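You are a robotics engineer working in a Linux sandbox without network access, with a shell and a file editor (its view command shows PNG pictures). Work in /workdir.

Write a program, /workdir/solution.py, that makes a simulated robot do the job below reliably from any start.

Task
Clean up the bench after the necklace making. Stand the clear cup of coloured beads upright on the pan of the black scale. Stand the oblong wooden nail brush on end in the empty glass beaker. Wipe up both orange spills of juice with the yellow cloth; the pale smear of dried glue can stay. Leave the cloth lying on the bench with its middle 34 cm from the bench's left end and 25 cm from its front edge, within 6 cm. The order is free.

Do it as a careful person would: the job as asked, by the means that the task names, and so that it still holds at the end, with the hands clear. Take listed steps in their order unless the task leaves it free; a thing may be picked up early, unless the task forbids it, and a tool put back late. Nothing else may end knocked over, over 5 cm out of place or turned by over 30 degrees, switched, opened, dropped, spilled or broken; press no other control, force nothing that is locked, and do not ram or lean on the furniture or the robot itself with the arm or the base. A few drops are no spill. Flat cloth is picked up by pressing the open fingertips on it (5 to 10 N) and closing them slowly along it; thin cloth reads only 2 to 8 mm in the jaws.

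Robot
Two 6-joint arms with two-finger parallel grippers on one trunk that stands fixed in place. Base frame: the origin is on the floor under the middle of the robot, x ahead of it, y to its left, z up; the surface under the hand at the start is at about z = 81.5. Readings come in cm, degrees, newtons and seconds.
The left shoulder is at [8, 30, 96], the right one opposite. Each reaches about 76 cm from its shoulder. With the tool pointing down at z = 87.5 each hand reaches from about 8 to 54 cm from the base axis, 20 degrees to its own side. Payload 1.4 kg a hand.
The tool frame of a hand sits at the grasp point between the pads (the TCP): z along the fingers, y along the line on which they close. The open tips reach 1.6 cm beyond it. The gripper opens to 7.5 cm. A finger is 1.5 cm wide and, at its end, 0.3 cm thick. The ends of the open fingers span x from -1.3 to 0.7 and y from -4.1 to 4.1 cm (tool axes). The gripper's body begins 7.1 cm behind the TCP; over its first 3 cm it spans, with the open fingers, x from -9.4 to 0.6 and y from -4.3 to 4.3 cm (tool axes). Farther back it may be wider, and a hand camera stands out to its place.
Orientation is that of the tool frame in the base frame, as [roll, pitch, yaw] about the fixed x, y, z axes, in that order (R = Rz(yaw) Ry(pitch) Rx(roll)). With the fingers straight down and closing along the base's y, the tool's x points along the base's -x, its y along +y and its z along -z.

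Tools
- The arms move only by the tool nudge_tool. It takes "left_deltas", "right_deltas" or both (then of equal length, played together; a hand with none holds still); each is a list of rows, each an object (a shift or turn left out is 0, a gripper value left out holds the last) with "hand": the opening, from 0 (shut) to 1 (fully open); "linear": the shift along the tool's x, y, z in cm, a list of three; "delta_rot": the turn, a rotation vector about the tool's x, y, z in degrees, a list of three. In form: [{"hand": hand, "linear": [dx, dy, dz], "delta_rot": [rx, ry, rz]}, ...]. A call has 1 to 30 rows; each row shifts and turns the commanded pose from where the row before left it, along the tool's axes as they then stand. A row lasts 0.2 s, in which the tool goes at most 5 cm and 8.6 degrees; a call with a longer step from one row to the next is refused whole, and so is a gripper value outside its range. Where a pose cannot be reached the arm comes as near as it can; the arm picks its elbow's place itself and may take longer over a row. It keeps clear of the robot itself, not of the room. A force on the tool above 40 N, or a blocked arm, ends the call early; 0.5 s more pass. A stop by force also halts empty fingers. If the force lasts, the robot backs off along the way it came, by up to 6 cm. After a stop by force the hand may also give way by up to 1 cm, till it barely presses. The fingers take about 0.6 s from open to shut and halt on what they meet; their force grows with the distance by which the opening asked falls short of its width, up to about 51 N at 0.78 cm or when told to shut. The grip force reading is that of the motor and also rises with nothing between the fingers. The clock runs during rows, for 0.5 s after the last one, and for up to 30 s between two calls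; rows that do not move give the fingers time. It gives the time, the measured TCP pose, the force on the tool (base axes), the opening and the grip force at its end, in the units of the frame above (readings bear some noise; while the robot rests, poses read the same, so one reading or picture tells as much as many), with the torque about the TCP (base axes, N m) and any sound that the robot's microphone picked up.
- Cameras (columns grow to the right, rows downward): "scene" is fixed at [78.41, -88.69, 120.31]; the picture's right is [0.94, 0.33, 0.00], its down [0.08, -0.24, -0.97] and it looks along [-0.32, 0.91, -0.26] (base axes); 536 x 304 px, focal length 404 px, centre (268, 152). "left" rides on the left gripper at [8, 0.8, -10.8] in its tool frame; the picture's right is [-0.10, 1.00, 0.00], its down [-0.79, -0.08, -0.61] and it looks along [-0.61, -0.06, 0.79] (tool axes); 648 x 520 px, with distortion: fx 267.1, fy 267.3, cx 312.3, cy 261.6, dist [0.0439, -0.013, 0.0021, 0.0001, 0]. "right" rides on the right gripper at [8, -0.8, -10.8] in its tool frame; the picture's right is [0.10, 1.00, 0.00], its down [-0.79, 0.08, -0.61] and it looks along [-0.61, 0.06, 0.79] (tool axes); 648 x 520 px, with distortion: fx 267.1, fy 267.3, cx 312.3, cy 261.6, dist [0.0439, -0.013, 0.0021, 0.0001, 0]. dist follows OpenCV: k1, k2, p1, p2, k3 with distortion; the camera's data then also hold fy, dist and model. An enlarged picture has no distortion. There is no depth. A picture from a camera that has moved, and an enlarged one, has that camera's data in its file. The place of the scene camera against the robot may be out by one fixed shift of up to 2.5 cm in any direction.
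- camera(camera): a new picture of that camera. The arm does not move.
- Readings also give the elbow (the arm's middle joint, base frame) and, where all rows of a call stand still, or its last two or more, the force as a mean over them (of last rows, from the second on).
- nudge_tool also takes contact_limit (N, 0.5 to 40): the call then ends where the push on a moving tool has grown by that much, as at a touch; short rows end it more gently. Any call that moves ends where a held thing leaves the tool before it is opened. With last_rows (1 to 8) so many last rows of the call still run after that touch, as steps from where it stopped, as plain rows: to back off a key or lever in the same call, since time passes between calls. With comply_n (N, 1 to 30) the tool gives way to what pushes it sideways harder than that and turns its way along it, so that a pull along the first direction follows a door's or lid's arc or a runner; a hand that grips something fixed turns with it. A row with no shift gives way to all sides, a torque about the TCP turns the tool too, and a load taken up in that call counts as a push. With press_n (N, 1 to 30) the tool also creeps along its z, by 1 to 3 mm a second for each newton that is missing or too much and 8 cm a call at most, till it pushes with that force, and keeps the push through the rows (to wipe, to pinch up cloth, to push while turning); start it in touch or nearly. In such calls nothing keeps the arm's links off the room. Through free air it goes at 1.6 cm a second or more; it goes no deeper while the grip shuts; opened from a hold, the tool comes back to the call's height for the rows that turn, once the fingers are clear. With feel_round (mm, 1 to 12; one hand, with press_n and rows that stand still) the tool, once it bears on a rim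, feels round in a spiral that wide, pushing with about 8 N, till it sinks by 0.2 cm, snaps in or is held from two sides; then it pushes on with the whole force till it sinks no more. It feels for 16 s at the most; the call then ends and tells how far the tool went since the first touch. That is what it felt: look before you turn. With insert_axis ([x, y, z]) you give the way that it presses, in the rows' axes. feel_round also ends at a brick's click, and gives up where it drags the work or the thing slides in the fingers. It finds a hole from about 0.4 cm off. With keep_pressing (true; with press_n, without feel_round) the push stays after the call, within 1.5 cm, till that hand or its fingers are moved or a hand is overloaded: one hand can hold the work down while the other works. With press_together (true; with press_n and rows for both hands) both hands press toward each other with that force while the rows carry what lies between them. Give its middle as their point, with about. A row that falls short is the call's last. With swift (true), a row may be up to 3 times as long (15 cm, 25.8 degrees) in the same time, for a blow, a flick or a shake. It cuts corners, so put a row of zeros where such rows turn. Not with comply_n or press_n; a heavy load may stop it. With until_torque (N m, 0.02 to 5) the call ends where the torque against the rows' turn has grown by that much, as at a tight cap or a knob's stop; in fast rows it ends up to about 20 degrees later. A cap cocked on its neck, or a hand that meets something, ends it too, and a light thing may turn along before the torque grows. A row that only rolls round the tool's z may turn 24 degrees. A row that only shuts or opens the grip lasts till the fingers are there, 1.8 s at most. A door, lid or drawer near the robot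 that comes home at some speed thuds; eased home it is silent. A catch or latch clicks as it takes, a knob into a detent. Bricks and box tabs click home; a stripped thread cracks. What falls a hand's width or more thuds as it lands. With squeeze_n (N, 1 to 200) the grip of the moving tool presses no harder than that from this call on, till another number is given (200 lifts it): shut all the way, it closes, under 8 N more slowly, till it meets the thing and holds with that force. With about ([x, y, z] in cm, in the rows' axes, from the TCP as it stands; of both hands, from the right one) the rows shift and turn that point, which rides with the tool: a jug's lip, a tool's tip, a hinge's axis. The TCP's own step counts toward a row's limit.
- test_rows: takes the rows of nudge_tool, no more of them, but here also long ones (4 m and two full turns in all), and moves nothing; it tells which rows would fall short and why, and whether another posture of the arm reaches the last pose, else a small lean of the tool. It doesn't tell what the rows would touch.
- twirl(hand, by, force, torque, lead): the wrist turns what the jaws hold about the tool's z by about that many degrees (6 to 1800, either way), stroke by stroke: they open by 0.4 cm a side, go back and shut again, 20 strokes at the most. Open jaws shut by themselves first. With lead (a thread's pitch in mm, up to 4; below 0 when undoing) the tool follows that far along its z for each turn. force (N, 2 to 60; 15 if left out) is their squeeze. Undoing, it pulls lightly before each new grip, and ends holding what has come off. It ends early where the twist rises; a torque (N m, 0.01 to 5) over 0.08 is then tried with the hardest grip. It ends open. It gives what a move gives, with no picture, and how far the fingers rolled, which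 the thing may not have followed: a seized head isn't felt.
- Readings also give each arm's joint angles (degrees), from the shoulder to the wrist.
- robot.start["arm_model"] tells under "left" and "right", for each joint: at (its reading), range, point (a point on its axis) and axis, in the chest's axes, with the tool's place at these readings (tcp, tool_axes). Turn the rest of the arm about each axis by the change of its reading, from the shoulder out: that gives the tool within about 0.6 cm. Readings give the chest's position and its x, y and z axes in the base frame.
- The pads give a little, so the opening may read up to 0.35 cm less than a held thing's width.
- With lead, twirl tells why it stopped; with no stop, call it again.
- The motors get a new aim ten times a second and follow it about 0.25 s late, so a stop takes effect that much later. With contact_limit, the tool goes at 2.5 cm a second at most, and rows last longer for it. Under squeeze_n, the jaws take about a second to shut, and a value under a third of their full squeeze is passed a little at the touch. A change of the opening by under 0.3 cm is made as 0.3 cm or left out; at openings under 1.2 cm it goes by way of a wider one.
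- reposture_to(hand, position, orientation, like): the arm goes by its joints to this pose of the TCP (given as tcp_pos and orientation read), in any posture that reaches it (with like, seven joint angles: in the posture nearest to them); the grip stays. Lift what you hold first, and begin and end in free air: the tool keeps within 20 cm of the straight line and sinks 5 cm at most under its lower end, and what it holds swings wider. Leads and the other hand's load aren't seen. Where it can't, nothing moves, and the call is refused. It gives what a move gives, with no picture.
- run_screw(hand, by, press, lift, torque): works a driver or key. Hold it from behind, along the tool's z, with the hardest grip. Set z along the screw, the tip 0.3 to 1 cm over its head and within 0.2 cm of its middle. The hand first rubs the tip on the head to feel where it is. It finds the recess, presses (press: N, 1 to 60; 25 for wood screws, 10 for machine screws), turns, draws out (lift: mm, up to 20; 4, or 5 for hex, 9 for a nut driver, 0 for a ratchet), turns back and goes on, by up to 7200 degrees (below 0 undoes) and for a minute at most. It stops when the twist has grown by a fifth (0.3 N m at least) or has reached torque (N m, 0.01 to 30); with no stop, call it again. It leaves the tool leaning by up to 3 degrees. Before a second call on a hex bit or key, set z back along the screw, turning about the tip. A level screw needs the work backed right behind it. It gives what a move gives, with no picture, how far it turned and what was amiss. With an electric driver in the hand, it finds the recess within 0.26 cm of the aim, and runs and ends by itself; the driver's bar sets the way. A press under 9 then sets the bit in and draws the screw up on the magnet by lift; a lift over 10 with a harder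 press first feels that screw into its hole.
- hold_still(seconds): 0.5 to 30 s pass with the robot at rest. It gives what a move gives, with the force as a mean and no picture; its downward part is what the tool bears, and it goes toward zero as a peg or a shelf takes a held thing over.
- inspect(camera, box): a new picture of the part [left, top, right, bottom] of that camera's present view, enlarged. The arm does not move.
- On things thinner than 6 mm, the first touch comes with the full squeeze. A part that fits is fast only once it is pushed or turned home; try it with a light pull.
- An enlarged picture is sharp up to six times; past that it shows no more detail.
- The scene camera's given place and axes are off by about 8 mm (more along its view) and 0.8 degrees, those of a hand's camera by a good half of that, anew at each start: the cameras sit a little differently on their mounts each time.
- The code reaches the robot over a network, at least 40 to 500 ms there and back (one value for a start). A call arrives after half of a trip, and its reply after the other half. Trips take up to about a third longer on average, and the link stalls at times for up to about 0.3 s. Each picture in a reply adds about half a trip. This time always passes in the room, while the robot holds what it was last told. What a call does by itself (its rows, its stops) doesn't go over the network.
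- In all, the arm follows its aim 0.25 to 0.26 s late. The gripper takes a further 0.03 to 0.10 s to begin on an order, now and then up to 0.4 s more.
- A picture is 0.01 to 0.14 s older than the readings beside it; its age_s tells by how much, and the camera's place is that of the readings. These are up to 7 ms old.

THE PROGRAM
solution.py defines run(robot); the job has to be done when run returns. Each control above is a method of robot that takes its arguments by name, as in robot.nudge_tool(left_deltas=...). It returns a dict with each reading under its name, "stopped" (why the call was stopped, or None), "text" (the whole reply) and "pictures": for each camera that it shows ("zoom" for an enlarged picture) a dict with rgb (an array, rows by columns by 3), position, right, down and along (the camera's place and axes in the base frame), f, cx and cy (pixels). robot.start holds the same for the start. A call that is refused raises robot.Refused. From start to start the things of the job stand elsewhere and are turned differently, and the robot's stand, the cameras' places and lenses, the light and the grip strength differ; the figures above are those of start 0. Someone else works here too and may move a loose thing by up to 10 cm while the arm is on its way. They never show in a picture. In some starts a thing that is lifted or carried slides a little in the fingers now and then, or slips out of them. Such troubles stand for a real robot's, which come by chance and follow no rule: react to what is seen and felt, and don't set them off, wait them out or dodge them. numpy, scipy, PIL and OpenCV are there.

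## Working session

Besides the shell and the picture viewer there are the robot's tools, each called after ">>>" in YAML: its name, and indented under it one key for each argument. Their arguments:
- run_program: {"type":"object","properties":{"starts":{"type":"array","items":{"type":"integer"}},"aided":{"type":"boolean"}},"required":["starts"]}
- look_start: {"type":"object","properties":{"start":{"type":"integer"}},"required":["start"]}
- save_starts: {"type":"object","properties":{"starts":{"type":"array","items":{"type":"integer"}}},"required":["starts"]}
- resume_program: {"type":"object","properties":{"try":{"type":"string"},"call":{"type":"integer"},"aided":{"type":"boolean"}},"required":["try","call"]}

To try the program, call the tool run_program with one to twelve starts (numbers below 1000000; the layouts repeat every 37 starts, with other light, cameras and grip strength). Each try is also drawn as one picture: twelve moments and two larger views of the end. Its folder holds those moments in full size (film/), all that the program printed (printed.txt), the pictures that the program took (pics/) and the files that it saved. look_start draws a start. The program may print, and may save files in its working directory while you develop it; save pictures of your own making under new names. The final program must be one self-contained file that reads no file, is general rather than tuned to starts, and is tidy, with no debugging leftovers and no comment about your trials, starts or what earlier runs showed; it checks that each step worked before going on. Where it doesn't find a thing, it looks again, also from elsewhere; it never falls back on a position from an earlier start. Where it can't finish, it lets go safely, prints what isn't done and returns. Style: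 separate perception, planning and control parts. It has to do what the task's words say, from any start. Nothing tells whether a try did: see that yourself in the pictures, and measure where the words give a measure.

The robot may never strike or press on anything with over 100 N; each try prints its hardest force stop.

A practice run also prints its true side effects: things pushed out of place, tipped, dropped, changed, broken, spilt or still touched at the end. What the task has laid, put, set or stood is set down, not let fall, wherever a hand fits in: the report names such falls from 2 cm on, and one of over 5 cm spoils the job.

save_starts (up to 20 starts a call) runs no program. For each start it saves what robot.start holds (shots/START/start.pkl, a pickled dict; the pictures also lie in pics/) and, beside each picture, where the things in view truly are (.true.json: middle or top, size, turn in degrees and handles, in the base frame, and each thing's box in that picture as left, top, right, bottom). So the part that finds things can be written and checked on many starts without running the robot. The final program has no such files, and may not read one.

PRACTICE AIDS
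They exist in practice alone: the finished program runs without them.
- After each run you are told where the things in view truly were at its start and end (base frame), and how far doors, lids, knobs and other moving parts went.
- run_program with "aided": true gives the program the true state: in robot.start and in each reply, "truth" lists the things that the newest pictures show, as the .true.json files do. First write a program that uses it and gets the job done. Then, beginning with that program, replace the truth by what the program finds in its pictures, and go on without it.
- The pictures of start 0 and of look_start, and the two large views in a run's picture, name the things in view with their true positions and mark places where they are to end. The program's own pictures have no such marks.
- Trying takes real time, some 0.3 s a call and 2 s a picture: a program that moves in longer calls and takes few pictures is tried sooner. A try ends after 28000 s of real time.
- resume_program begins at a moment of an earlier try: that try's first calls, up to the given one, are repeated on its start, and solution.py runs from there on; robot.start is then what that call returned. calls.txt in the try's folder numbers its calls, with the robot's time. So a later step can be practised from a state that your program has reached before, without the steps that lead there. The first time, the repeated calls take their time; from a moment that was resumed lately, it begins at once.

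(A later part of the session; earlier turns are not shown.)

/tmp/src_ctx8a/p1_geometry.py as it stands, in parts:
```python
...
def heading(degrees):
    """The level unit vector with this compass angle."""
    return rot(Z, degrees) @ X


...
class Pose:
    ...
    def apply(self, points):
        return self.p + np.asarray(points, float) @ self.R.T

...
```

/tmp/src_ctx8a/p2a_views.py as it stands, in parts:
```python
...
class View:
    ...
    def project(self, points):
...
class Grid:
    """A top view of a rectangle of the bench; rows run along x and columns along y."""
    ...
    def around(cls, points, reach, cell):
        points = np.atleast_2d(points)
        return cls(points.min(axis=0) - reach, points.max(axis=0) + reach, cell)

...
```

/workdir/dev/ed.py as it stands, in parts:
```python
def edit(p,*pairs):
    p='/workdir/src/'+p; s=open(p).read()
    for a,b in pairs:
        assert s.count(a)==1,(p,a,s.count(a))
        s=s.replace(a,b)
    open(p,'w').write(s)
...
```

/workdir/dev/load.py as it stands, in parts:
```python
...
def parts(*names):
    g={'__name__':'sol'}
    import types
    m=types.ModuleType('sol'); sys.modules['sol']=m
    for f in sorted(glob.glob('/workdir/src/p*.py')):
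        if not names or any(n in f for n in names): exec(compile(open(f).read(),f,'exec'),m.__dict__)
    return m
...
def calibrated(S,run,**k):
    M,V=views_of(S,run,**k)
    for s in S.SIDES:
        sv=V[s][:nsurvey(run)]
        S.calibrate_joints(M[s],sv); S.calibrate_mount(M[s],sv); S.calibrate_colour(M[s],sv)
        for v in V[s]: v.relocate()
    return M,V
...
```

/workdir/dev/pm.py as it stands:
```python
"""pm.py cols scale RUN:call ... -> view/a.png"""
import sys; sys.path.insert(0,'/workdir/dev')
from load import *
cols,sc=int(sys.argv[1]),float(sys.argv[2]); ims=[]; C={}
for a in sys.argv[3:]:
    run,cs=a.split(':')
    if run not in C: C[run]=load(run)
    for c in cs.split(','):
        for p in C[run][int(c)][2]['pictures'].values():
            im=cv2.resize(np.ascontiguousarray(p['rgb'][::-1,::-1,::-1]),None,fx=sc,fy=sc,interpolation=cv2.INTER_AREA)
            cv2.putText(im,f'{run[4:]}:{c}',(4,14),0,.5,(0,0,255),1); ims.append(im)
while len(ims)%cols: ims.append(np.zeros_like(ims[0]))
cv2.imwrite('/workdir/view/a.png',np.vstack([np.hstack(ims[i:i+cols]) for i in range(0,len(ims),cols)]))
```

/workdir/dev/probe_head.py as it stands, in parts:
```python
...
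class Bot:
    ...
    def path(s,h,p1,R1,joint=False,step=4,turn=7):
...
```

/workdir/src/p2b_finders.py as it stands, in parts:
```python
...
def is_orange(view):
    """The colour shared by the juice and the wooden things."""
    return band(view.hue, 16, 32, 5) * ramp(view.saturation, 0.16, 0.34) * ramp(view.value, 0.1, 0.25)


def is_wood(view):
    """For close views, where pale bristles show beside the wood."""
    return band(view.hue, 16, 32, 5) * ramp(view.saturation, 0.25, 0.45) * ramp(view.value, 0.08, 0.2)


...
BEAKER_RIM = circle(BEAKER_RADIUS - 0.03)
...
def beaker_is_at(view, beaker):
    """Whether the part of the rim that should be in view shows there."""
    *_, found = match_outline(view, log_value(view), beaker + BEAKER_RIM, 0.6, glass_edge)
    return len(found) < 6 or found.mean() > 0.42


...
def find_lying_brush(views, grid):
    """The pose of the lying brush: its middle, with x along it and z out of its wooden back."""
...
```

```bash
cd /workdir && python3 - <<'E'
import sys; sys.path.insert(0,'dev')
from ed import edit
edit('p2b_finders.py',("beaker + BEAKER_RIM, 0.6, glass_edge)","beaker + BEAKER_RIM, 0.75, glass_edge)"),("found.mean() > 0.42","found.mean() > 0.55"))
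E
cut -c1-230 runs/029_start5124/out.txt | sed -n 1,110p
```

```text
[20 29s] left [-1.21  0.    0.   -0.15  1.52 -0.24] [ 0.47  0.12 -0.44] [188. 171. 164.]
[36 50s] right [-0.69  0.    0.   -0.66  0.61  0.4 ] [ 0.12 -0.01 -0.61] [148. 154. 154.]
[36 50s] scale [ 59.3  -33.55  81.5 ] 16
[36 50s] cup [ 42.46 -35.71  81.5 ] 16
[36 50s] cloth [56.07 -4.07 81.5 ] 16
[36 50s] beaker [ 68.78 -59.71  91.17] 16
[36 50s] survey: in beaker False brush (array([48.2, 15.9, 83.2]), array([-0.01,  1.  ,  0.  ]), array([0., 0., 1.])) stamp [53.8 20.2 81.5] card [32.28 17.46 81.5 ]
[36 50s] cup plan right 1.25 short [-0.3   0.02  1.8 ]
[39 59s] cup [ 42.41 -35.68  81.5 ] 1
[42 63s] cup [ 42.18 -35.74  81.5 ] 1
[44 69s] cup grip 0.48 17.0
[51 86s] cup [ 60.93 -33.4   83.3 ] 1
[56 98s] brush [48.66 15.87 83.2 ] 1
[59 102s] brush [48.7  15.87 83.2 ] 1
[61 106s] brush grip 3.54 50.8
[68 125s] brush [ 30.03 -10.02  83.2 ] 1
[68 125s] turned [ 30.03 -10.02  83.2 ]
[73 139s] brush [29.19 -9.82 83.2 ] 1
[75 141s] brush [29.07 -9.7  83.2 ] 1
[77 146s] brush grip 3.5 50.8
[79 148s] held brush 3.5 (array([ 2.99, -0.02,  1.33]), array([ 0.04, -1.39,  0.13]))
[79 148s] Looking again: the beaker is out of this hand's reach.
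[122 214s] scale [ 59.54 -33.39  81.5 ] 16
[122 214s] cup [ 60.73 -33.35  83.3 ] 16
[122 214s] cloth [56.15 -4.12 81.5 ] 16
[122 214s] beaker [ 72.48 -64.77  90.73] 16
[122 214s] survey: in beaker False brush (array([29.96, -9.99, 83.2 ]), array([-0.4 ,  0.92,  0.  ]), array([0., 0., 1.])) stamp [53.4 20.4 81.5] card [32.28 17.46 81.5 ]
[122 214s] Looking again: no way to take the brush.
[156 263s] scale [ 59.42 -33.61  81.5 ] 16
[156 263s] cup [ 60.96 -33.4   83.3 ] 16
[156 263s] cloth [56.16 -4.08 81.5 ] 16
[156 263s] beaker [ 69.88 -55.79  91.02] 16
[156 263s] survey: in beaker False brush (array([28.99, -9.63, 83.2 ]), array([-0.39,  0.92,  0.  ]), array([0., 0., 1.])) stamp [53.3 20.3 81.5] card [32.28 17.46 81.5 ]
[160 275s] brush [29.1  -9.57 83.2 ] 1
[162 278s] brush [29.12 -9.61 83.2 ] 1
[164 282s] brush grip 3.5 51.6
[166 284s] held brush 3.5 (array([ 3.04, -0.03,  1.4 ]), array([-0.01, -1.54, -0.12]))
[170 300s] held brush 3.5 (array([3.04, 0.  , 1.68]), array([-0.05, -2.64,  0.37]))
[170 300s] beaker not seen 1
[170 300s] Looking again: the beaker is out of sight.
[172 316s] Looking again: the right arm stopped: stopped in row 30 (right hand): the held thing left the tool; the commanded pose is now the measured one.
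[210 370s] scale [ 59.54 -33.42  81.5 ] 16
[210 370s] cup [ 60.78 -33.36  83.3 ] 16
[210 370s] cloth [56.16 -4.15 81.5 ] 16
[210 370s] beaker [ 60.38 -52.78  91.04] 16
[210 370s] survey: in beaker False brush (array([36.87,  2.7 , 83.2 ]), array([0.11, 0.99, 0.  ]), array([ 0.99, -0.11,  0.  ])) stamp [53.5 20.5 81.5] card [32.28 17.46 81.5 ]
[214 386s] brush not seen 1
[214 386s] Looking again: the brush is out of sight.
[251 440s] scale [ 59.28 -33.85  81.5 ] 16
[251 440s] cup [ 60.96 -33.41  83.3 ] 16
[251 440s] cloth [56.17 -4.05 81.5 ] 16
[251 440s] beaker [ 70.05 -55.76  90.96] 16
[251 440s] survey: in beaker False brush (array([36.39,  2.95, 83.2 ]), array([0.12, 0.99, 0.  ]), array([ 0.99, -0.12,  0.  ])) stamp [53.4 20.4 81.5] card [32.28 17.46 81.5 ]
[255 452s] brush [36.45  3.11 83.2 ] 1
[258 457s] brush not seen 1
[258 457s] Looking again: the brush is out of sight.
[293 506s] scale [ 59.4 -33.6  81.5] 16
[293 506s] cup [ 60.71 -33.42  83.3 ] 16
[293 506s] cloth [56.09 -4.05 81.5 ] 16
[293 506s] beaker [ 68.93 -59.88  91.13] 16
[293 506s] survey: in beaker False brush (array([36.68,  3.31, 83.2 ]), array([0.14, 0.99, 0.  ]), array([ 0.99, -0.14,  0.  ])) stamp [53.6 20.3 81.5] card [32.28 17.46 81.5 ]
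[293 506s] Looking again: no way to take the brush.
[327 555s] scale [ 59.57 -33.43  81.5 ] 16
[327 555s] cup [ 60.71 -33.36  83.3 ] 16
[327 555s] cloth [56.17 -4.13 81.5 ] 16
[327 555s] beaker [ 60.42 -52.77  91.07] 16
[327 555s] survey: in beaker False brush (array([38.1 ,  3.29, 83.2 ]), array([0.16, 0.99, 0.  ]), array([-0.99,  0.16,  0.  ])) stamp [53.2 20.5 81.5] card [32.28 17.46 81.5 ]
[331 569s] brush not seen 1
[331 569s] Looking again: the brush is out of sight.
[368 622s] scale [ 59.19 -33.69  81.5 ] 16
[368 622s] cup [ 60.95 -33.35  83.3 ] 16
[368 622s] cloth [56.15 -4.07 81.5 ] 16
[368 622s] beaker [ 69.92 -55.77  91.01] 16
[368 622s] survey: in beaker False brush (array([36.42,  2.93, 83.2 ]), array([0.12, 0.99, 0.  ]), array([ 0.99, -0.12,  0.  ])) stamp [53.4 20.4 81.5] card [32.28 17.46 81.5 ]
[372 634s] brush [36.3   3.02 83.2 ] 1
[375 639s] brush not seen 1
[375 639s] Looking again: the brush is out of sight.
[410 688s] scale [ 59.41 -33.53  81.5 ] 16
[410 688s] cup [ 60.67 -33.36  83.3 ] 16
[410 688s] cloth [56.07 -4.05 81.5 ] 16
[410 688s] beaker [ 68.86 -60.02  91.16] 16
[410 688s] survey: in beaker False brush (array([36.62,  3.29, 83.2 ]), array([0.14, 0.99, 0.  ]), array([ 0.99, -0.14,  0.  ])) stamp [53.6 20.3 81.5] card [32.28 17.46 81.5 ]
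[415 706s] cloth [56.46 -4.06 81.5 ] 2
[415 706s] juice 34.65 [34.65 -2.94 81.5 ] cloth area 548
[415 706s] Looking again: no arm can pull the cloth that way.
[451 757s] scale [ 59.59 -33.34  81.5 ] 16
[451 757s] cup [ 60.73 -33.39  83.3 ] 16
[451 757s] cloth [56.17 -4.12 81.5 ] 16
[451 757s] beaker [ 60.44 -52.92  91.01] 16
[451 757s] survey: in beaker False brush (array([38.09,  3.26, 83.2 ]), array([0.15, 0.99, 0.  ]), array([-0.99,  0.15,  0.  ])) stamp [53.2 20.5 81.5] card [32.28 17.46 81.5 ]
[451 757s] Looking again: no arm can pull the cloth that way.
[485 805s] scale [ 59.41 -33.61  81.5 ] 16
[485 805s] cup [ 60.91 -33.44  83.3 ] 16
[485 805s] cloth [56.16 -4.06 81.5 ] 16
[485 805s] beaker [ 69.8  -55.68  91.04] 16
[485 805s] survey: in beaker False brush (array([36.43,  2.94, 83.2 ]), array([0.12, 0.99, 0.  ]), array([ 0.99, -0.12,  0.  ])) stamp [53.4 20.4 81.5] card [32.28 17.46 81.5 ]
[485 805s] Looking again: no arm can pull the cloth that way.
[517 851s] scale [ 59.4  -33.56  81.5 ] 16
[517 851s] cup [ 60.72 -33.42  83.3 ] 16
[517 851s] cloth [56.08 -4.05 81.5 ] 16
[517 851s] beaker [ 68.73 -60.06  91.11] 16
[517 851s] survey: in beaker False brush (array([36.61,  3.31, 83.2 ]), array([0.13, 0.99, 0.  ]), array([ 0.99, -0.13,  0.  ])) stamp [53.6 20.3 81.5] card [32.28 17.46 81.5 ]
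[517 851s] Looking again: no arm can pull the cloth that way.
[551 899s] scale [ 59.54 -33.4   81.5 ] 16
[551 899s] cup [ 60.8  -33.36  83.3 ] 16
[551 899s] cloth [56.15 -4.14 81.5 ] 16
[551 899s] beaker [ 60.51 -52.86  91.  ] 16
[551 899s] survey: in beaker False brush (array([36.59,  3.51, 83.2 ]), array([0.16, 0.99, 0.  ]), array([ 0.99, -0.16,  0.  ])) stamp [53.2 20.5 81.5] card [32.28 17.46 81.5 ]
[551 899s] Looking again: no arm can pull the cloth that way.
[585 948s] scale [ 59.33 -33.6   81.5 ] 16
```

```bash
cd /workdir && sed -n 400,570p src/p3_planning.py; cat src/p4_control.py
```

```text
def plan_brush(models, scene):
    """The way to take the brush by one end and lower it into the beaker, or None."""
    best = max(end_grasp_options(models, scene, scene.brush[None]),
               key=lambda plan: plan.score[0], default=None)
    if best is None or best.score[0] < (-0.3 if stands(scene.brush) else 0.35):
        return None
    return replace(best, pick=best.pick[0], score=best.score[0])


def plan_brush_turn(models, scene):
    """The way to lay the brush down anew, so that an arm can then take it by one end."""
    if stands(scene.brush):
        raise Trouble("no way to take the standing brush")
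    x, y, yaw = choices(np.arange(26, 51, 4.0), np.arange(-42, 63, 4.0), np.arange(0, 180, 22.5))
    spots = Pose(np.stack([x, y, np.full(len(x), scene.brush.p[2])], axis=1), rot(Z, yaw))
    footprint = np.array([(a, b, 0) for a in np.linspace(-6, 6, 7) for b in (-3, 0, 3)])
    corners = spots.p[:, None] + footprint @ spots.R.transpose(0, 2, 1)
    own = (np.abs(grasp_frame(scene.brush, 0).local(corners)[..., :2]) < [7.5, 5]).all(axis=-1)
    on_top = (corners[..., 0] > scene.corner[0] + 2) & (corners[..., 1] < scene.corner[1] - 2)
    spots = spots[(((scene.bare.query(corners[..., :2])[0] < 0.6) | own) & on_top).all(axis=1)]
    later = np.max([np.full(len(spots.p), -1.0)]
                   + [plan.score for plan in end_grasp_options(models, scene, spots)], axis=0)
    spots, later = spots[later > 0.4], later[later > 0.4]
    obstacles, plans = scene.obstacles("brush"), []
    for model, end, tilt, opening in [(model, end, tilt, opening) for model in models for end in (0, 1)
                                      for tilt in (0, 15, 30) for opening in (6.2, 5.2)]:
        grasp = Pose(GRIP_ABOVE_MIDDLE * Z, tool_axes(0, tilt))
        pick = grasp_frame(scene.brush, [end]).times(grasp)
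        taking = approach_comfort(model, pick, opening, obstacles, 0.5)[0] - 0.15 * (opening < 6)
        for flip in (0, 1) if taking > 0 and len(later) else ():
            places = grasp_frame(spots, flip).times(grasp)
            putting = np.minimum(approach_comfort(model, places, 5.2, obstacles, 0.5), later)
            score = (putting.clip(-9, 1.2) + taking
                     - level_distance(spots.p, scene.brush.p) / 60 - tilt / 200)
            score[model.slack(model.joints_for(places)) < 4] = -9
            plans.append(Transfer(model.side, opening, pick[0], places[score.argmax()],
                                  grasp.inverse(), score.max()))
    best = max(plans, key=lambda plan: plan.score, default=None)
    if best is None or best.score < -1:
        raise Trouble("no way to take the brush")
    return best


PUSH_OPENING, PINCH_OPENING = 4.0, 5.0


def plan_push(models, scene):
    """The arm and the two tool poses that slide the beaker's foot a little way off the juice."""
    way, length = choices(np.arange(0, 360, 15.0), np.arange(2.0, 9.0, 0.5))
    ahead, foot = heading(way), at_height(scene.beaker, BENCH_Z + 1)
    feet, others = foot + length[:, None] * ahead, scene.obstacles("beaker")
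    gap = cKDTree(scene.juice).query(feet)[0] - BEAKER_RADIUS
    room = np.min([prism.distance(feet) for prism in scene.obstacles("beaker", "bench")]
                  + [cKDTree(scene.cloth).query(feet)[0], feet[:, 0] - scene.corner[0]], axis=0)
    cost = np.maximum(3.5 - gap, 0) + 3 * np.maximum(length - 4.5, 0) + length / 10
    cost[(gap < 2) | (room < BEAKER_RADIUS + 1)] = np.inf
    cradle = Pose(foot + 2.2 * Z - (BEAKER_RADIUS + 0.35) * ahead, tool_axes(way + 180, -15))
    starts, ends = cradle.shifted(-1.5 * ahead), cradle.shifted(length[:, None] * ahead)
    ease = np.array([np.minimum(approach_comfort(model, starts, PUSH_OPENING, scene.obstacles(), 1.0),
                                approach_comfort(model, ends, PUSH_OPENING, others, 1.0))
                     for model in models])
    costs = np.where(ease > 0.3, cost - ease, np.inf)
    arm, best = np.unravel_index(costs.argmin(), costs.shape)
    if not np.isfinite(costs.min()):
        raise Trouble("no arm can slide the beaker off the juice")
    return models[arm].side, starts[best], ends[best]


def on_tips(point, axes):
    """The tool with the lowest corner of its fingertips at a point."""
    corners = np.array([(0.55, 0, 1.6), (-0.7, 0, 1.6)]) @ np.swapaxes(axes, -1, -2)
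    return Pose(point - corners.mean(axis=-2) * [1, 1, 0] - corners[..., 2:].min(axis=-2) * Z, axes)


def leading_spot(cloth, towards, inset=3.5):
    """A spot within the cloth's edge, on the side from which it is pulled towards a point."""
    around = cKDTree(cloth).query_ball_point(cloth, inset, return_length=True)
    within = cloth[around > 0.97 * around.max()]
    middle = cloth.mean(axis=0)
    ahead, aside, _ = ((within - middle) @ rot(Z, bearing(towards - middle))).T
    return within[np.argmax(ahead - 0.6 * np.abs(aside))]


def zigzag(juice, ahead, lead, overrun, dwell=0):
    """Fingertip points that cross the juice in the direction `ahead`, swinging from side to side."""
    frame = Pose(at_height(juice[0], BENCH_Z + 0.6), rot(Z, bearing(ahead)))
    low, high = frame.local(juice).min(axis=0), frame.local(juice).max(axis=0)
    along = np.pad(np.arange(low[0] - lead, high[0] + overrun, 1.7), (0, dwell), mode="edge")
    return frame.apply([(x, (low[1] + high[1]) / 2 + 2 * (-1) ** k, 0) for k, x in enumerate(along)])


def long_stroke(scene):
    """A stroke over all the juice. It swings out a little further, since the cloth lags behind."""
    stroke = zigzag(scene.juice, -X, 1, 7.5)
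    return stroke + np.clip((stroke.mean(axis=0) - scene.cloth.mean(axis=0)) @ Y, -1.5, 1.5) * Y


def patch_stroke(scene):
    """A stroke over the largest remnant. It heads for a thing close by, so the cloth trails away."""
    juice = scene.juice
    densest = juice[cKDTree(juice).query_ball_point(juice, 2.0, return_length=True).argmax()]
    patch = juice[level_distance(juice, densest) < 4]
    for points, gap in scene.beside_spills():
        nearest = points[level_distance(points, densest).argmin()]
        if level_distance(nearest, patch).min() < gap + 3:
            return zigzag(patch, nearest - densest, 7, 0, dwell=4)
    return zigzag(patch, -X, 1, 4.5)


def wiping_way(scene):
    """Fingertip points that pull the cloth over the juice, then back to its place.

    Spread out, it takes all the juice in one long stroke and is folded over on the way back.
    Once folded, it takes one remnant at a time, backing off first so that no flap sweeps ahead.
    """
    spread = len(scene.cloth) * CLOTH_CELL ** 2 > 350
    stroke = long_stroke(scene) if spread else patch_stroke(scene)
    stroke[:, 0] = np.maximum(stroke[:, 0], scene.corner[0] + 3.5)
    end, lift = scene.cloth_goal() + (3.5 if spread else 1) * X, (6 if spread else 3) * Z
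    turn = at_height(stroke[-2:].mean(axis=0), BENCH_Z)
    back = np.linspace(turn + 4 * unit(end - turn), end - 5 * X, 4) + lift
    way = np.array([*stroke, *back, end + 1.2 * Z])
    for points, gap in scene.beside_spills():
        short = np.maximum(gap - cKDTree(points[:, :2]).query(way[:, :2])[0], 0)
        way += short[:, None] * unit((way - points.mean(axis=0)) * [1, 1, 0])
    ahead = at_height(turn - stroke[:2].mean(axis=0), 0)
    spot = leading_spot(scene.cloth, turn + ahead, 3.5 if spread else 2.8)
    run_up = (spot - way[0]) @ unit(ahead)
    backing_off = [spot - run_up * unit(ahead) + lift / 2] if run_up > 1 else []
    return [spot, *backing_off, *way]


def laying_way(scene):
    """Fingertip points that pull the cloth's middle to its place."""
    shift = scene.cloth_goal() - scene.cloth.mean(axis=0)
    spot = leading_spot(scene.cloth, scene.cloth_goal())
    return [spot, *np.linspace(spot + Z, spot + shift + unit(shift) + Z, 4)]


def plan_drag(models, scene, way):
    """The arm and tool poses that take the fingertips along a way, from a pinch at its start.

    The hand's attitude is the cheapest sequence: clear of things, steep, and changing little.
    """
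    obstacles = scene.obstacles("bench")
    yaw, tilt = choices(np.arange(-90, 91, 15.0), np.arange(0, 46, 5.0))
    axes = tool_axes(yaw, tilt)
    change = ((yaw[:, None] - yaw) / 25) ** 2 + ((tilt[:, None] - tilt) / 20) ** 2
    plans = []
    for model in models:
        total, trails = (tilt / 12) ** 3 + np.abs(yaw) / 60, np.zeros((len(yaw), 0), int)
        for k, point in enumerate(way):
            poses = on_tips(point, axes)
            ease = (comfort(model, poses, 1.0, obstacles, gap=1.5) if 0 < k < len(way) - 1
                    else approach_comfort(model, poses, PINCH_OPENING, obstacles, 1.5))
            before = (total + change).argmin(axis=1) if k else np.arange(len(yaw))
            total = (total[before] + change[np.arange(len(yaw)), before] + tilt / 300
                     + np.where(ease > 0.1, 2 * np.maximum(1.1 - ease, 0), np.inf))
            trails = np.column_stack([trails[before], np.arange(len(yaw))])
        plans.append((total.min(), model.side,
                      [on_tips(point, axes[i]) for point, i in zip(way, trails[total.argmin()])]))
    cost, side, poses = min(plans, key=lambda plan: plan[0])
    if not np.isfinite(cost):
        raise Trouble("no arm can pull the cloth that way")
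    return side, poses


# ======================================================================================
# Control: moving an arm and its hand
# ======================================================================================

FAST, CARRY, SLOW, WIPE, CREEP = 3.6, 1.8, 1.0, 0.6, 0.4   # cm in a row of 0.2 s
MOST_ROWS = 30


class Link:
    """The robot and its newest readings."""

    def __init__(self, robot):
        self.robot, self.state = robot, robot.start

    def call(self, name, **arguments):
        try:
            reply = getattr(self.robot, name)(**arguments)
        except self.robot.Refused as refusal:
            raise Trouble(f"the robot refused a move: {refusal}") from refusal
        if "time" in reply:
            self.state = reply
        return reply


def paced(model, path, speed):
    """Postures along a path, one for each row, starting and stopping softly."""
    poses = model.read_pose(path)
    turns = Rotation.from_matrix(poses.R)
    effort = np.maximum(np.linalg.norm(np.diff(poses.p, axis=0), axis=1) / speed,
                        np.degrees((turns[:-1].inv() * turns[1:]).magnitude()) / min(4 * speed, 7.5))
    run = np.append(0, np.cumsum(effort + 1e-6))
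    count = int(np.ceil(run[-1])) + 2
    shares = np.minimum(np.minimum(np.arange(count), np.arange(count)[::-1]) / 3 + 1 / 3, 1)
    marks = np.append(0, np.cumsum(shares)) * run[-1] / shares.sum()
    return np.stack([np.interp(marks, run, joint) for joint in path.T], axis=1)


@dataclass
class Load:
    """A thing in the hand."""

    name: str
    points: np.ndarray   # its surface, in its own frame
    held: Pose           # its pose in the tool frame
    home: Pose           # its pose before it was lifted
    width: float         # the opening that it gave
    release: float       # the opening that lets it go


class Arm:
    """Moves one arm by true poses. Rows are relative, so each move starts from the readings."""

    def __init__(self, link, side):
        self.link, self.side = link, side
        self.model = ArmModel(side, link.state)
        self.load = None

    def reading(self, name):
        return self.link.state[f"{self.side}_{name}"]

    @property
    def joints(self):
        return np.delete(self.reading("joint angles"), 2)

    @property
    def tool(self):
        return self.model.true_pose(self.joints)

    @property
    def opening(self):
        return self.reading("gripper_width")

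    @property
    def carried(self):
        """The points of the load in the tool frame."""
        return self.load and self.load.held.apply(self.load.points)

    def can_reach(self, pose):
        return self.model.slack(self.model.joints_for(pose)) > 2

    def has_load(self):
        return self.load is not None and self.opening > 0.45 * self.load.width

    def nudge(self, rows, **options):
        """Sends rows in one call. Returns why they were cut short, or None."""
        reply = self.link.call("nudge_tool", **options, **{f"{self.side}_deltas": rows})
        return reply["stopped"] or next((key for key in reply if "out of reach" in key), None)

    def play(self, rows, **options):
        for first in range(0, len(rows), MOST_ROWS):
            stop = self.nudge(rows[first:first + MOST_ROWS], **options)
            if stop:
                raise Trouble(f"the {self.side} arm stopped: {stop}")
            if self.load is not None and not self.has_load():
                raise Trouble(f"the {self.load.name} has left the fingers")

    def follow(self, legs, speed):
        """Goes along legs of joint postures, the first of which begins where the arm is."""
        rows = []
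        for leg in legs:
            if not np.isfinite(leg).all() or self.model.slack(leg[-1]) < -1:
                raise Trouble(f"the {self.side} arm cannot reach there")
            poses = self.model.read_pose(paced(self.model, leg, speed))
            rows += [{"linear": poses[i].local(poses.p[i + 1]).tolist(),
                      "delta_rot": poses[i].turn_to(poses[i + 1]).tolist()}
                     for i in range(len(poses.p) - 1)]
        self.play(rows)

    def travel(self, goal, obstacles, speed=FAST):
        """Goes to a posture or pose by a route that keeps clear of the obstacles."""
        q = self.model.joints_for(goal) if isinstance(goal, Pose) else goal
        if self.model.slack(q) < 0:
            raise Trouble(f"the {self.side} arm cannot reach there")
        if np.abs(q - self.joints).max() > 1.5:
            legs = plan_route(self.model, self.joints, q, self.opening, obstacles, self.carried)
            self.follow(legs, speed)

    def carry(self, goal, obstacles):
        """Takes the load to a pose, level and low. All but the cup may go another way if need be."""
        legs = plan_level_route(self.model, self.tool, goal, self.opening, obstacles, self.carried)
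        if legs is not None:
            self.follow(legs, SLOW)
        elif self.load.name != "cup":
            self.travel(goal, obstacles, CARRY)
        else:
            raise Trouble("no free way for the cup")

    def glide(self, *poses, speed=SLOW):
        """Goes through the poses in straight lines, without a stop."""
        lines = [straight_line(self.model, a, b) for a, b in zip([self.tool, *poses], poses)]
        self.follow([np.concatenate(lines)], speed)

    def settle(self, pose, speed=SLOW, within=0.2):
        """Goes straight to a pose and takes out what the soft joints leave of the way."""
        for _ in range(4):
            tool = self.tool
            miss = np.linalg.norm(pose.p - tool.p)
            if miss < within and np.linalg.norm(tool.turn_to(pose)) < 1.2:
                return
            self.glide(pose, speed=speed)
        if np.linalg.norm(pose.p - self.tool.p) > 1.0:
            raise Trouble(f"something holds the {self.side} hand back")

    def rise(self, height):
        """Lifts the hand as far as it can, leaning it or shifting it to keep it in reach."""
        tool = self.tool
        inward = unit((self.model.base - tool.p) * [1, 1, 0])
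        for share, lean, back in zip(*choices((1, 0.7, 0.4), (0, 8, -8, 16, 24), (0, 3))):
            pose = Pose(tool.p + share * height * Z + back * inward,
                        rot(np.cross(Z, inward), lean) @ tool.R)
            if self.can_reach(pose):
                self.glide(pose, speed=CARRY)
                return

    def draw_back(self, length, height):
        """Draws the fingers back along themselves, then on and up as far as that is in reach."""
        tool = self.tool
        ends = [tool.backed(3 + share * (length - 3)).shifted(rise * height * Z)
                for share, rise in zip(*choices((1, 0.6, 0.3), (1, 0.6, 0.3)))]
        self.glide(tool.backed(3).shifted(Z), *[end for end in ends if self.can_reach(end)][:1])

    def jaw_rows(self, width, steps):
        widths = np.linspace(self.opening, width, steps + 1)[1:]
        return [{"hand": float(np.clip(w / FULL_OPENING, 0, 1))} for w in widths] + [{}, {}]

    def open(self, width, steps=1):
        self.load = None
        if abs(width - self.opening) > 0.3:
            self.play(self.jaw_rows(width, steps))

    def grip(self, force):
        self.play(self.jaw_rows(0, 1), squeeze_n=force)

    def pinch(self):
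        """Presses the open fingertips on the cloth just under them, draws them together and lifts."""
        self.play([{}] * 8, press_n=7)
        for steps in (12, 4, 3):   # folds that give way between the fingers end the call early
            if not self.nudge(self.jaw_rows(0, steps), press_n=7, squeeze_n=50):
                break
        pressed = self.tool.p[2]
        for _ in range(8):
            self.glide(self.tool.backed(1.0))
            if self.tool.p[2] > pressed + 0.4:
                return

    def look(self):
        picture = self.link.call("camera", camera=self.side)["pictures"][self.side]
        return View(picture, self.model, self.joints, self.opening)
```

```bash
cd /workdir && python3 dev/pm.py 3 0.8 029_start5124:214,255,258,331,372,375
```

```text
(no output)
```

View /workdir/view/a.png

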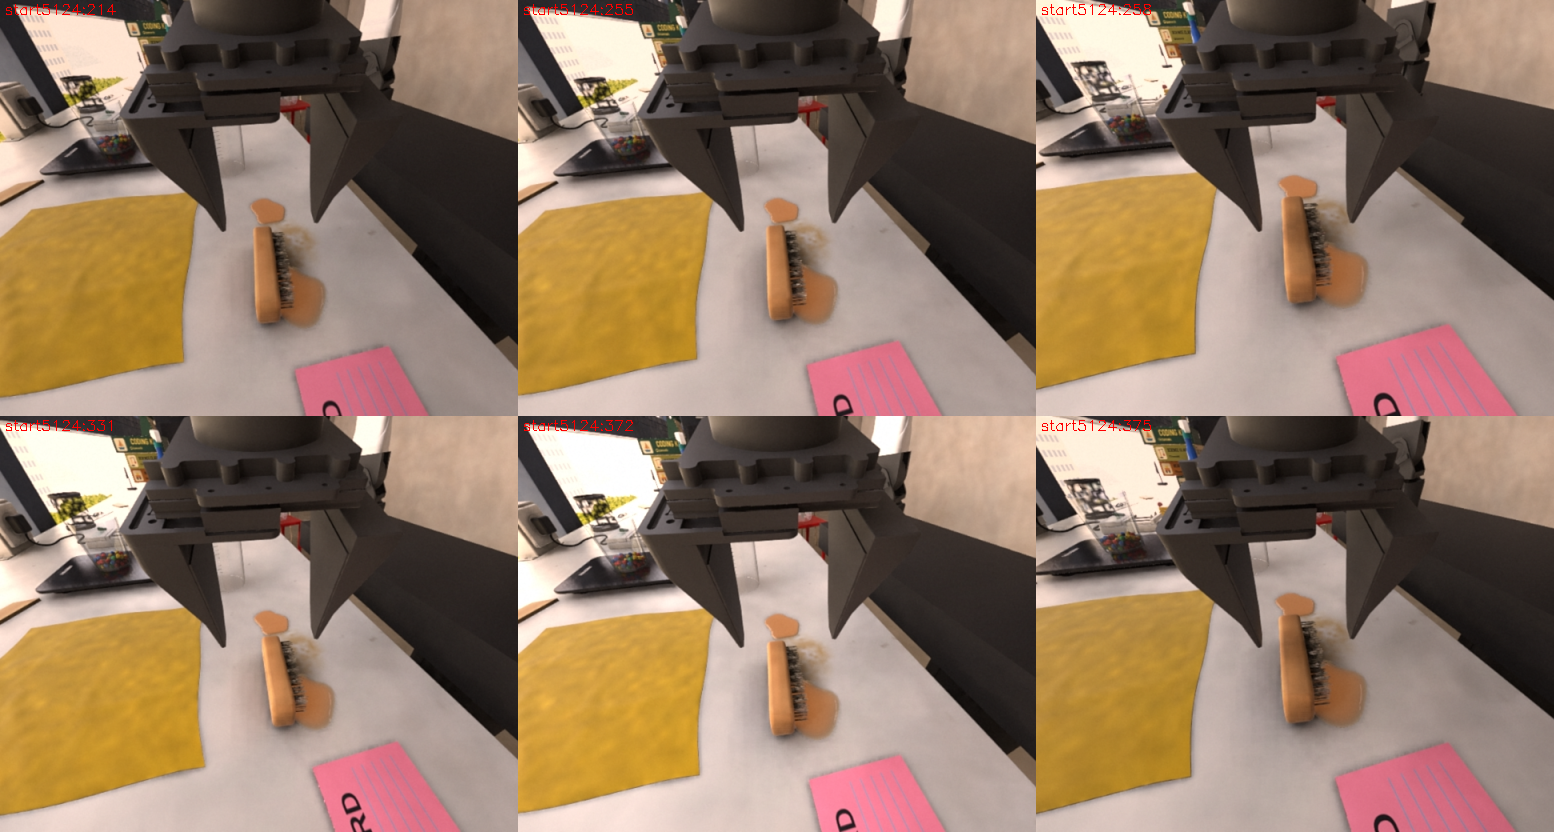

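```bash
cd /workdir && cat > dev/sidev.py <<'E'
"""sidev.py RUN:calls x y heading.. : lying-brush fits in close views"""
import sys,warnings; sys.path.insert(0,'/workdir/dev'); warnings.simplefilter('ignore')
from load import *
S=parts(); run,cs=sys.argv[1].split(':'); cs=[int(c) for c in cs.split(',')]; at=np.array([*map(float,sys.argv[2:4]),83.2])
M,V=calibrated(S,run,keep=lambda i,k:i in cs,limit=max(cs)+1); ims=[]
fo=S.fit_outline; log=[]
def spy(view,parts,guess,*a):
    r=fo(view,parts,guess,*a); log.append((guess,r,parts(r[0])[0])); return r
S.fit_outline=spy
for v in [v for s in V for v in V[s] if v.call in cs]:
    log.clear(); b=S.find_lying_brush([v],S.Grid.around(at,16,.2)); print(v.call,None if b is None else (b.p,b.R[:,0],b.R[:,2]))
    for g,r,_ in log: print('   ',g,r[0],round(r[1],2),round(r[2],2))
    mid=v.project(at); tiles=[(np.clip(v.balanced,0,1.2)*200).astype(np.uint8)[...,::-1].copy()]+[cv2.cvtColor((f*255).clip(0,255).astype(np.uint8),cv2.COLOR_GRAY2BGR) for f in (S.is_orange(v),S.is_wood(v))]
    if b is not None: cv2.polylines(tiles[0],[cv2.convexHull(v.project(b.apply(S.BRUSH_WOOD)).astype(np.int32))],True,(255,0,0),1)
    ims.append(np.vstack([cv2.getRectSubPix(t,(200,220),tuple(mid.astype(float)))[::-1,::-1] for t in tiles]))
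cv2.imwrite('/workdir/view/a.png',cv2.resize(np.hstack(ims),None,fx=1.3,fy=1.3))
E
python3 dev/sidev.py 029_start5124:214,255,258,331,372,375 36.5 3
```

```text
214 None
    [ 36.3   4.  100.    0. ] [ 36.13   4.03 111.72   0.08] 0.34 1.0
    [35.7 -3.4 80.   0. ] [35.77 -1.79 81.14  0.17] 0.45 1.0
    [36.3  0.2 80.   0. ] [36.09  0.42 80.76  0.01] 0.42 1.0
    [ 36.3   4.  100.    0. ] [36.56  3.55 81.87  0.35] 0.46 1.0
    [35.7 -3.4 80.   0. ] [35.75 -1.89 81.4   0.47] 0.48 1.0
    [36.3  0.2 80.   0. ] [36.39  2.28 81.27  0.33] 0.52 1.0
    [ 36.3   4.  100.    0. ] [ 36.41   4.   108.35   0.06] 0.41 1.0
    [35.7 -3.4 80.   0. ] [36.93 -2.47 76.28  0.22] 0.48 1.0
    [36.3  0.2 80.   0. ] [37.84  1.88 81.4   0.39] 0.51 1.0
    [ 36.3   4.  100.    0. ] [ 35.91   3.53 114.12   0.04] 0.36 1.0
    [35.7 -3.4 80.   0. ] [35.35 -4.03 76.87  0.01] 0.46 1.0
    [36.3  0.2 80.   0. ] [36.36  1.38 81.77  0.03] 0.47 1.0
255 (array([36.45,  3.13, 83.2 ]), array([0.14, 0.99, 0.  ]), array([ 0.99, -0.14,  0.  ]))
    [ 36.3   3.8 100.    0. ] [ 36.15   4.08 113.8   -0.03] 0.37 1.0
    [35.7 -3.4 80.   0. ] [35.73 -1.8  81.    0.16] 0.47 1.0
    [ 34.3   6.8 160.    0. ] [ 34.07   7.09 164.04  -0.05] 0.27 1.0
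    [ 36.3   3.8 100.    0. ] [36.45  3.13 82.14  0.55] 0.72 1.0
    [35.7 -3.4 80.   0. ] [35.7  -1.96 82.42  0.39] 0.54 1.0
    [ 34.3   6.8 160.    0. ] [ 33.89   6.39 166.53   0.06] 0.24 1.0
    [ 36.3   3.8 100.    0. ] [ 36.42   3.97 109.28  -0.09] 0.39 1.0
    [35.7 -3.4 80.   0. ] [36.94 -2.64 77.57  0.16] 0.51 1.0
    [ 34.3   6.8 160.    0. ] [ 34.37   7.2  160.29   0.  ] 0.18 1.0
    [ 36.3   3.8 100.    0. ] [36.69  3.84 84.32 -0.02] 0.33 1.0
    [35.7 -3.4 80.   0. ] [35.35 -3.82 76.21  0.08] 0.47 1.0
    [ 34.3   6.8 160.    0. ] [ 34.05   6.4  165.26   0.15] 0.32 1.0
258 None
    [35.9 -2.6 80.   0. ] [35.84 -1.39 81.09 -0.19] 0.49 1.0
    [ 36.1   4.4 100.    0. ] [ 36.17   4.02 111.38  -0.2 ] 0.38 0.94
    [37.1  0.8 80.   0. ] [37.3  -0.84 82.63  0.19] 0.29 0.84
    [35.9 -2.6 80.   0. ] [36.04  0.23 81.9   0.92] 0.52 1.0
    [ 36.1   4.4 100.    0. ] [36.72  5.12 82.29  0.6 ] 0.46 1.0
    [37.1  0.8 80.   0. ] [36.04  0.39 81.57  1.  ] 0.61 1.0
    [35.9 -2.6 80.   0. ] [37.52  0.03 81.91  0.91] 0.59 1.0
    [ 36.1   4.4 100.    0. ] [ 36.46   4.01 107.81  -0.03] 0.36 1.0
    [37.1  0.8 80.   0. ] [37.54  0.26 81.72  1.03] 0.6 1.0
    [35.9 -2.6 80.   0. ] [35.45 -3.63 77.54  0.02] 0.42 1.0
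    [ 36.1   4.4 100.    0. ] [ 35.82   3.48 113.34  -0.06] 0.32 1.0
    [37.1  0.8 80.   0. ] [37.18 -0.01 84.96 -0.17] 0.29 0.9
331 None
    [ 36.3   4.2 100.    0. ] [ 36.28   4.07 111.7   -0.06] 0.37 1.0
    [35.7 -3.2 80.   0. ] [35.72 -2.44 80.81 -0.19] 0.4 1.0
    [36.5  0.6 90.   0. ] [36.19  1.09 80.06  0.08] 0.37 1.0
    [ 36.3   4.2 100.    0. ] [36.71  4.84 82.79  0.38] 0.36 1.0
    [35.7 -3.2 80.   0. ] [35.55 -2.13 83.34  0.2 ] 0.48 1.0
    [36.5  0.6 90.   0. ] [36.35  3.13 84.16  0.49] 0.5 1.0
    [ 36.3   4.2 100.    0. ] [ 36.45   3.97 107.79  -0.18] 0.39 1.0
    [35.7 -3.2 80.   0. ] [37.   -2.34 83.09  0.18] 0.47 1.0
    [36.5  0.6 90.   0. ] [37.61  2.31 85.31  0.04] 0.51 1.0
    [ 36.3   4.2 100.    0. ] [ 35.68   3.55 104.67  -0.13] 0.35 1.0
    [35.7 -3.2 80.   0. ] [35.41 -3.4  77.69  0.05] 0.48 1.0
    [36.5  0.6 90.   0. ] [36.31  1.69 82.36  0.02] 0.35 1.0
372 (array([36.3 ,  3.05, 83.2 ]), array([0.16, 0.99, 0.  ]), array([ 0.99, -0.16,  0.  ]))
    [ 36.1   4.2 100.    0. ] [ 36.15   4.02 113.55  -0.01] 0.39 1.0
    [35.5 -3.4 80.   0. ] [35.61 -2.07 83.34  0.06] 0.48 1.0
    [36.3  0.6 90.   0. ] [35.89  0.24 80.99 -0.08] 0.38 1.0
    [ 36.1   4.2 100.    0. ] [36.33  3.29 80.86  0.19] 0.57 1.0
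    [35.5 -3.4 80.   0. ] [35.61 -2.12 83.01  0.28] 0.61 1.0
    [36.3  0.6 90.   0. ] [36.3   3.05 80.92  0.41] 0.76 1.0
    [ 36.1   4.2 100.    0. ] [ 36.3    3.85 106.75  -0.05] 0.36 1.0
    [35.5 -3.4 80.   0. ] [36.82 -2.34 78.64  0.26] 0.59 1.0
    [36.3  0.6 90.   0. ] [37.32 -0.19 88.52  0.07] 0.36 1.0
    [ 36.1   4.2 100.    0. ] [ 35.89   3.48 114.72   0.05] 0.4 1.0
    [35.5 -3.4 80.   0. ] [35.29 -3.68 78.99  0.1 ] 0.49 1.0
    [36.3  0.6 90.   0. ] [36.12  1.31 82.11  0.09] 0.4 1.0
375 None
    [35.9 -2.6 80.   0. ] [36.74 -0.9  70.19  0.07] 0.33 0.89
    [ 36.3   4.4 100.    0. ] [ 36.21   4.09 111.58  -0.18] 0.36 0.93
    [37.1  0.8 80.   0. ] [37.47 -0.49 83.44  0.2 ] 0.31 0.75
    [35.9 -2.6 80.   0. ] [36.08  0.33 81.83  0.91] 0.58 1.0
    [ 36.3   4.4 100.    0. ] [36.65  4.46 82.72  0.62] 0.53 1.0
    [37.1  0.8 80.   0. ] [36.11  0.44 81.93  0.96] 0.58 1.0
    [35.9 -2.6 80.   0. ] [37.54  0.   81.5   0.87] 0.6 1.0
    [ 36.3   4.4 100.    0. ] [ 36.49   4.09 107.86  -0.02] 0.35 1.0
    [37.1  0.8 80.   0. ] [37.6   0.22 82.07  0.94] 0.59 1.0
    [35.9 -2.6 80.   0. ] [35.52 -3.6  77.7  -0.04] 0.44 1.0
    [ 36.3   4.4 100.    0. ] [ 35.93   3.59 115.71  -0.1 ] 0.32 0.97
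    [37.1  0.8 80.   0. ] [36.95  0.8  92.42 -0.14] 0.23 0.9
```

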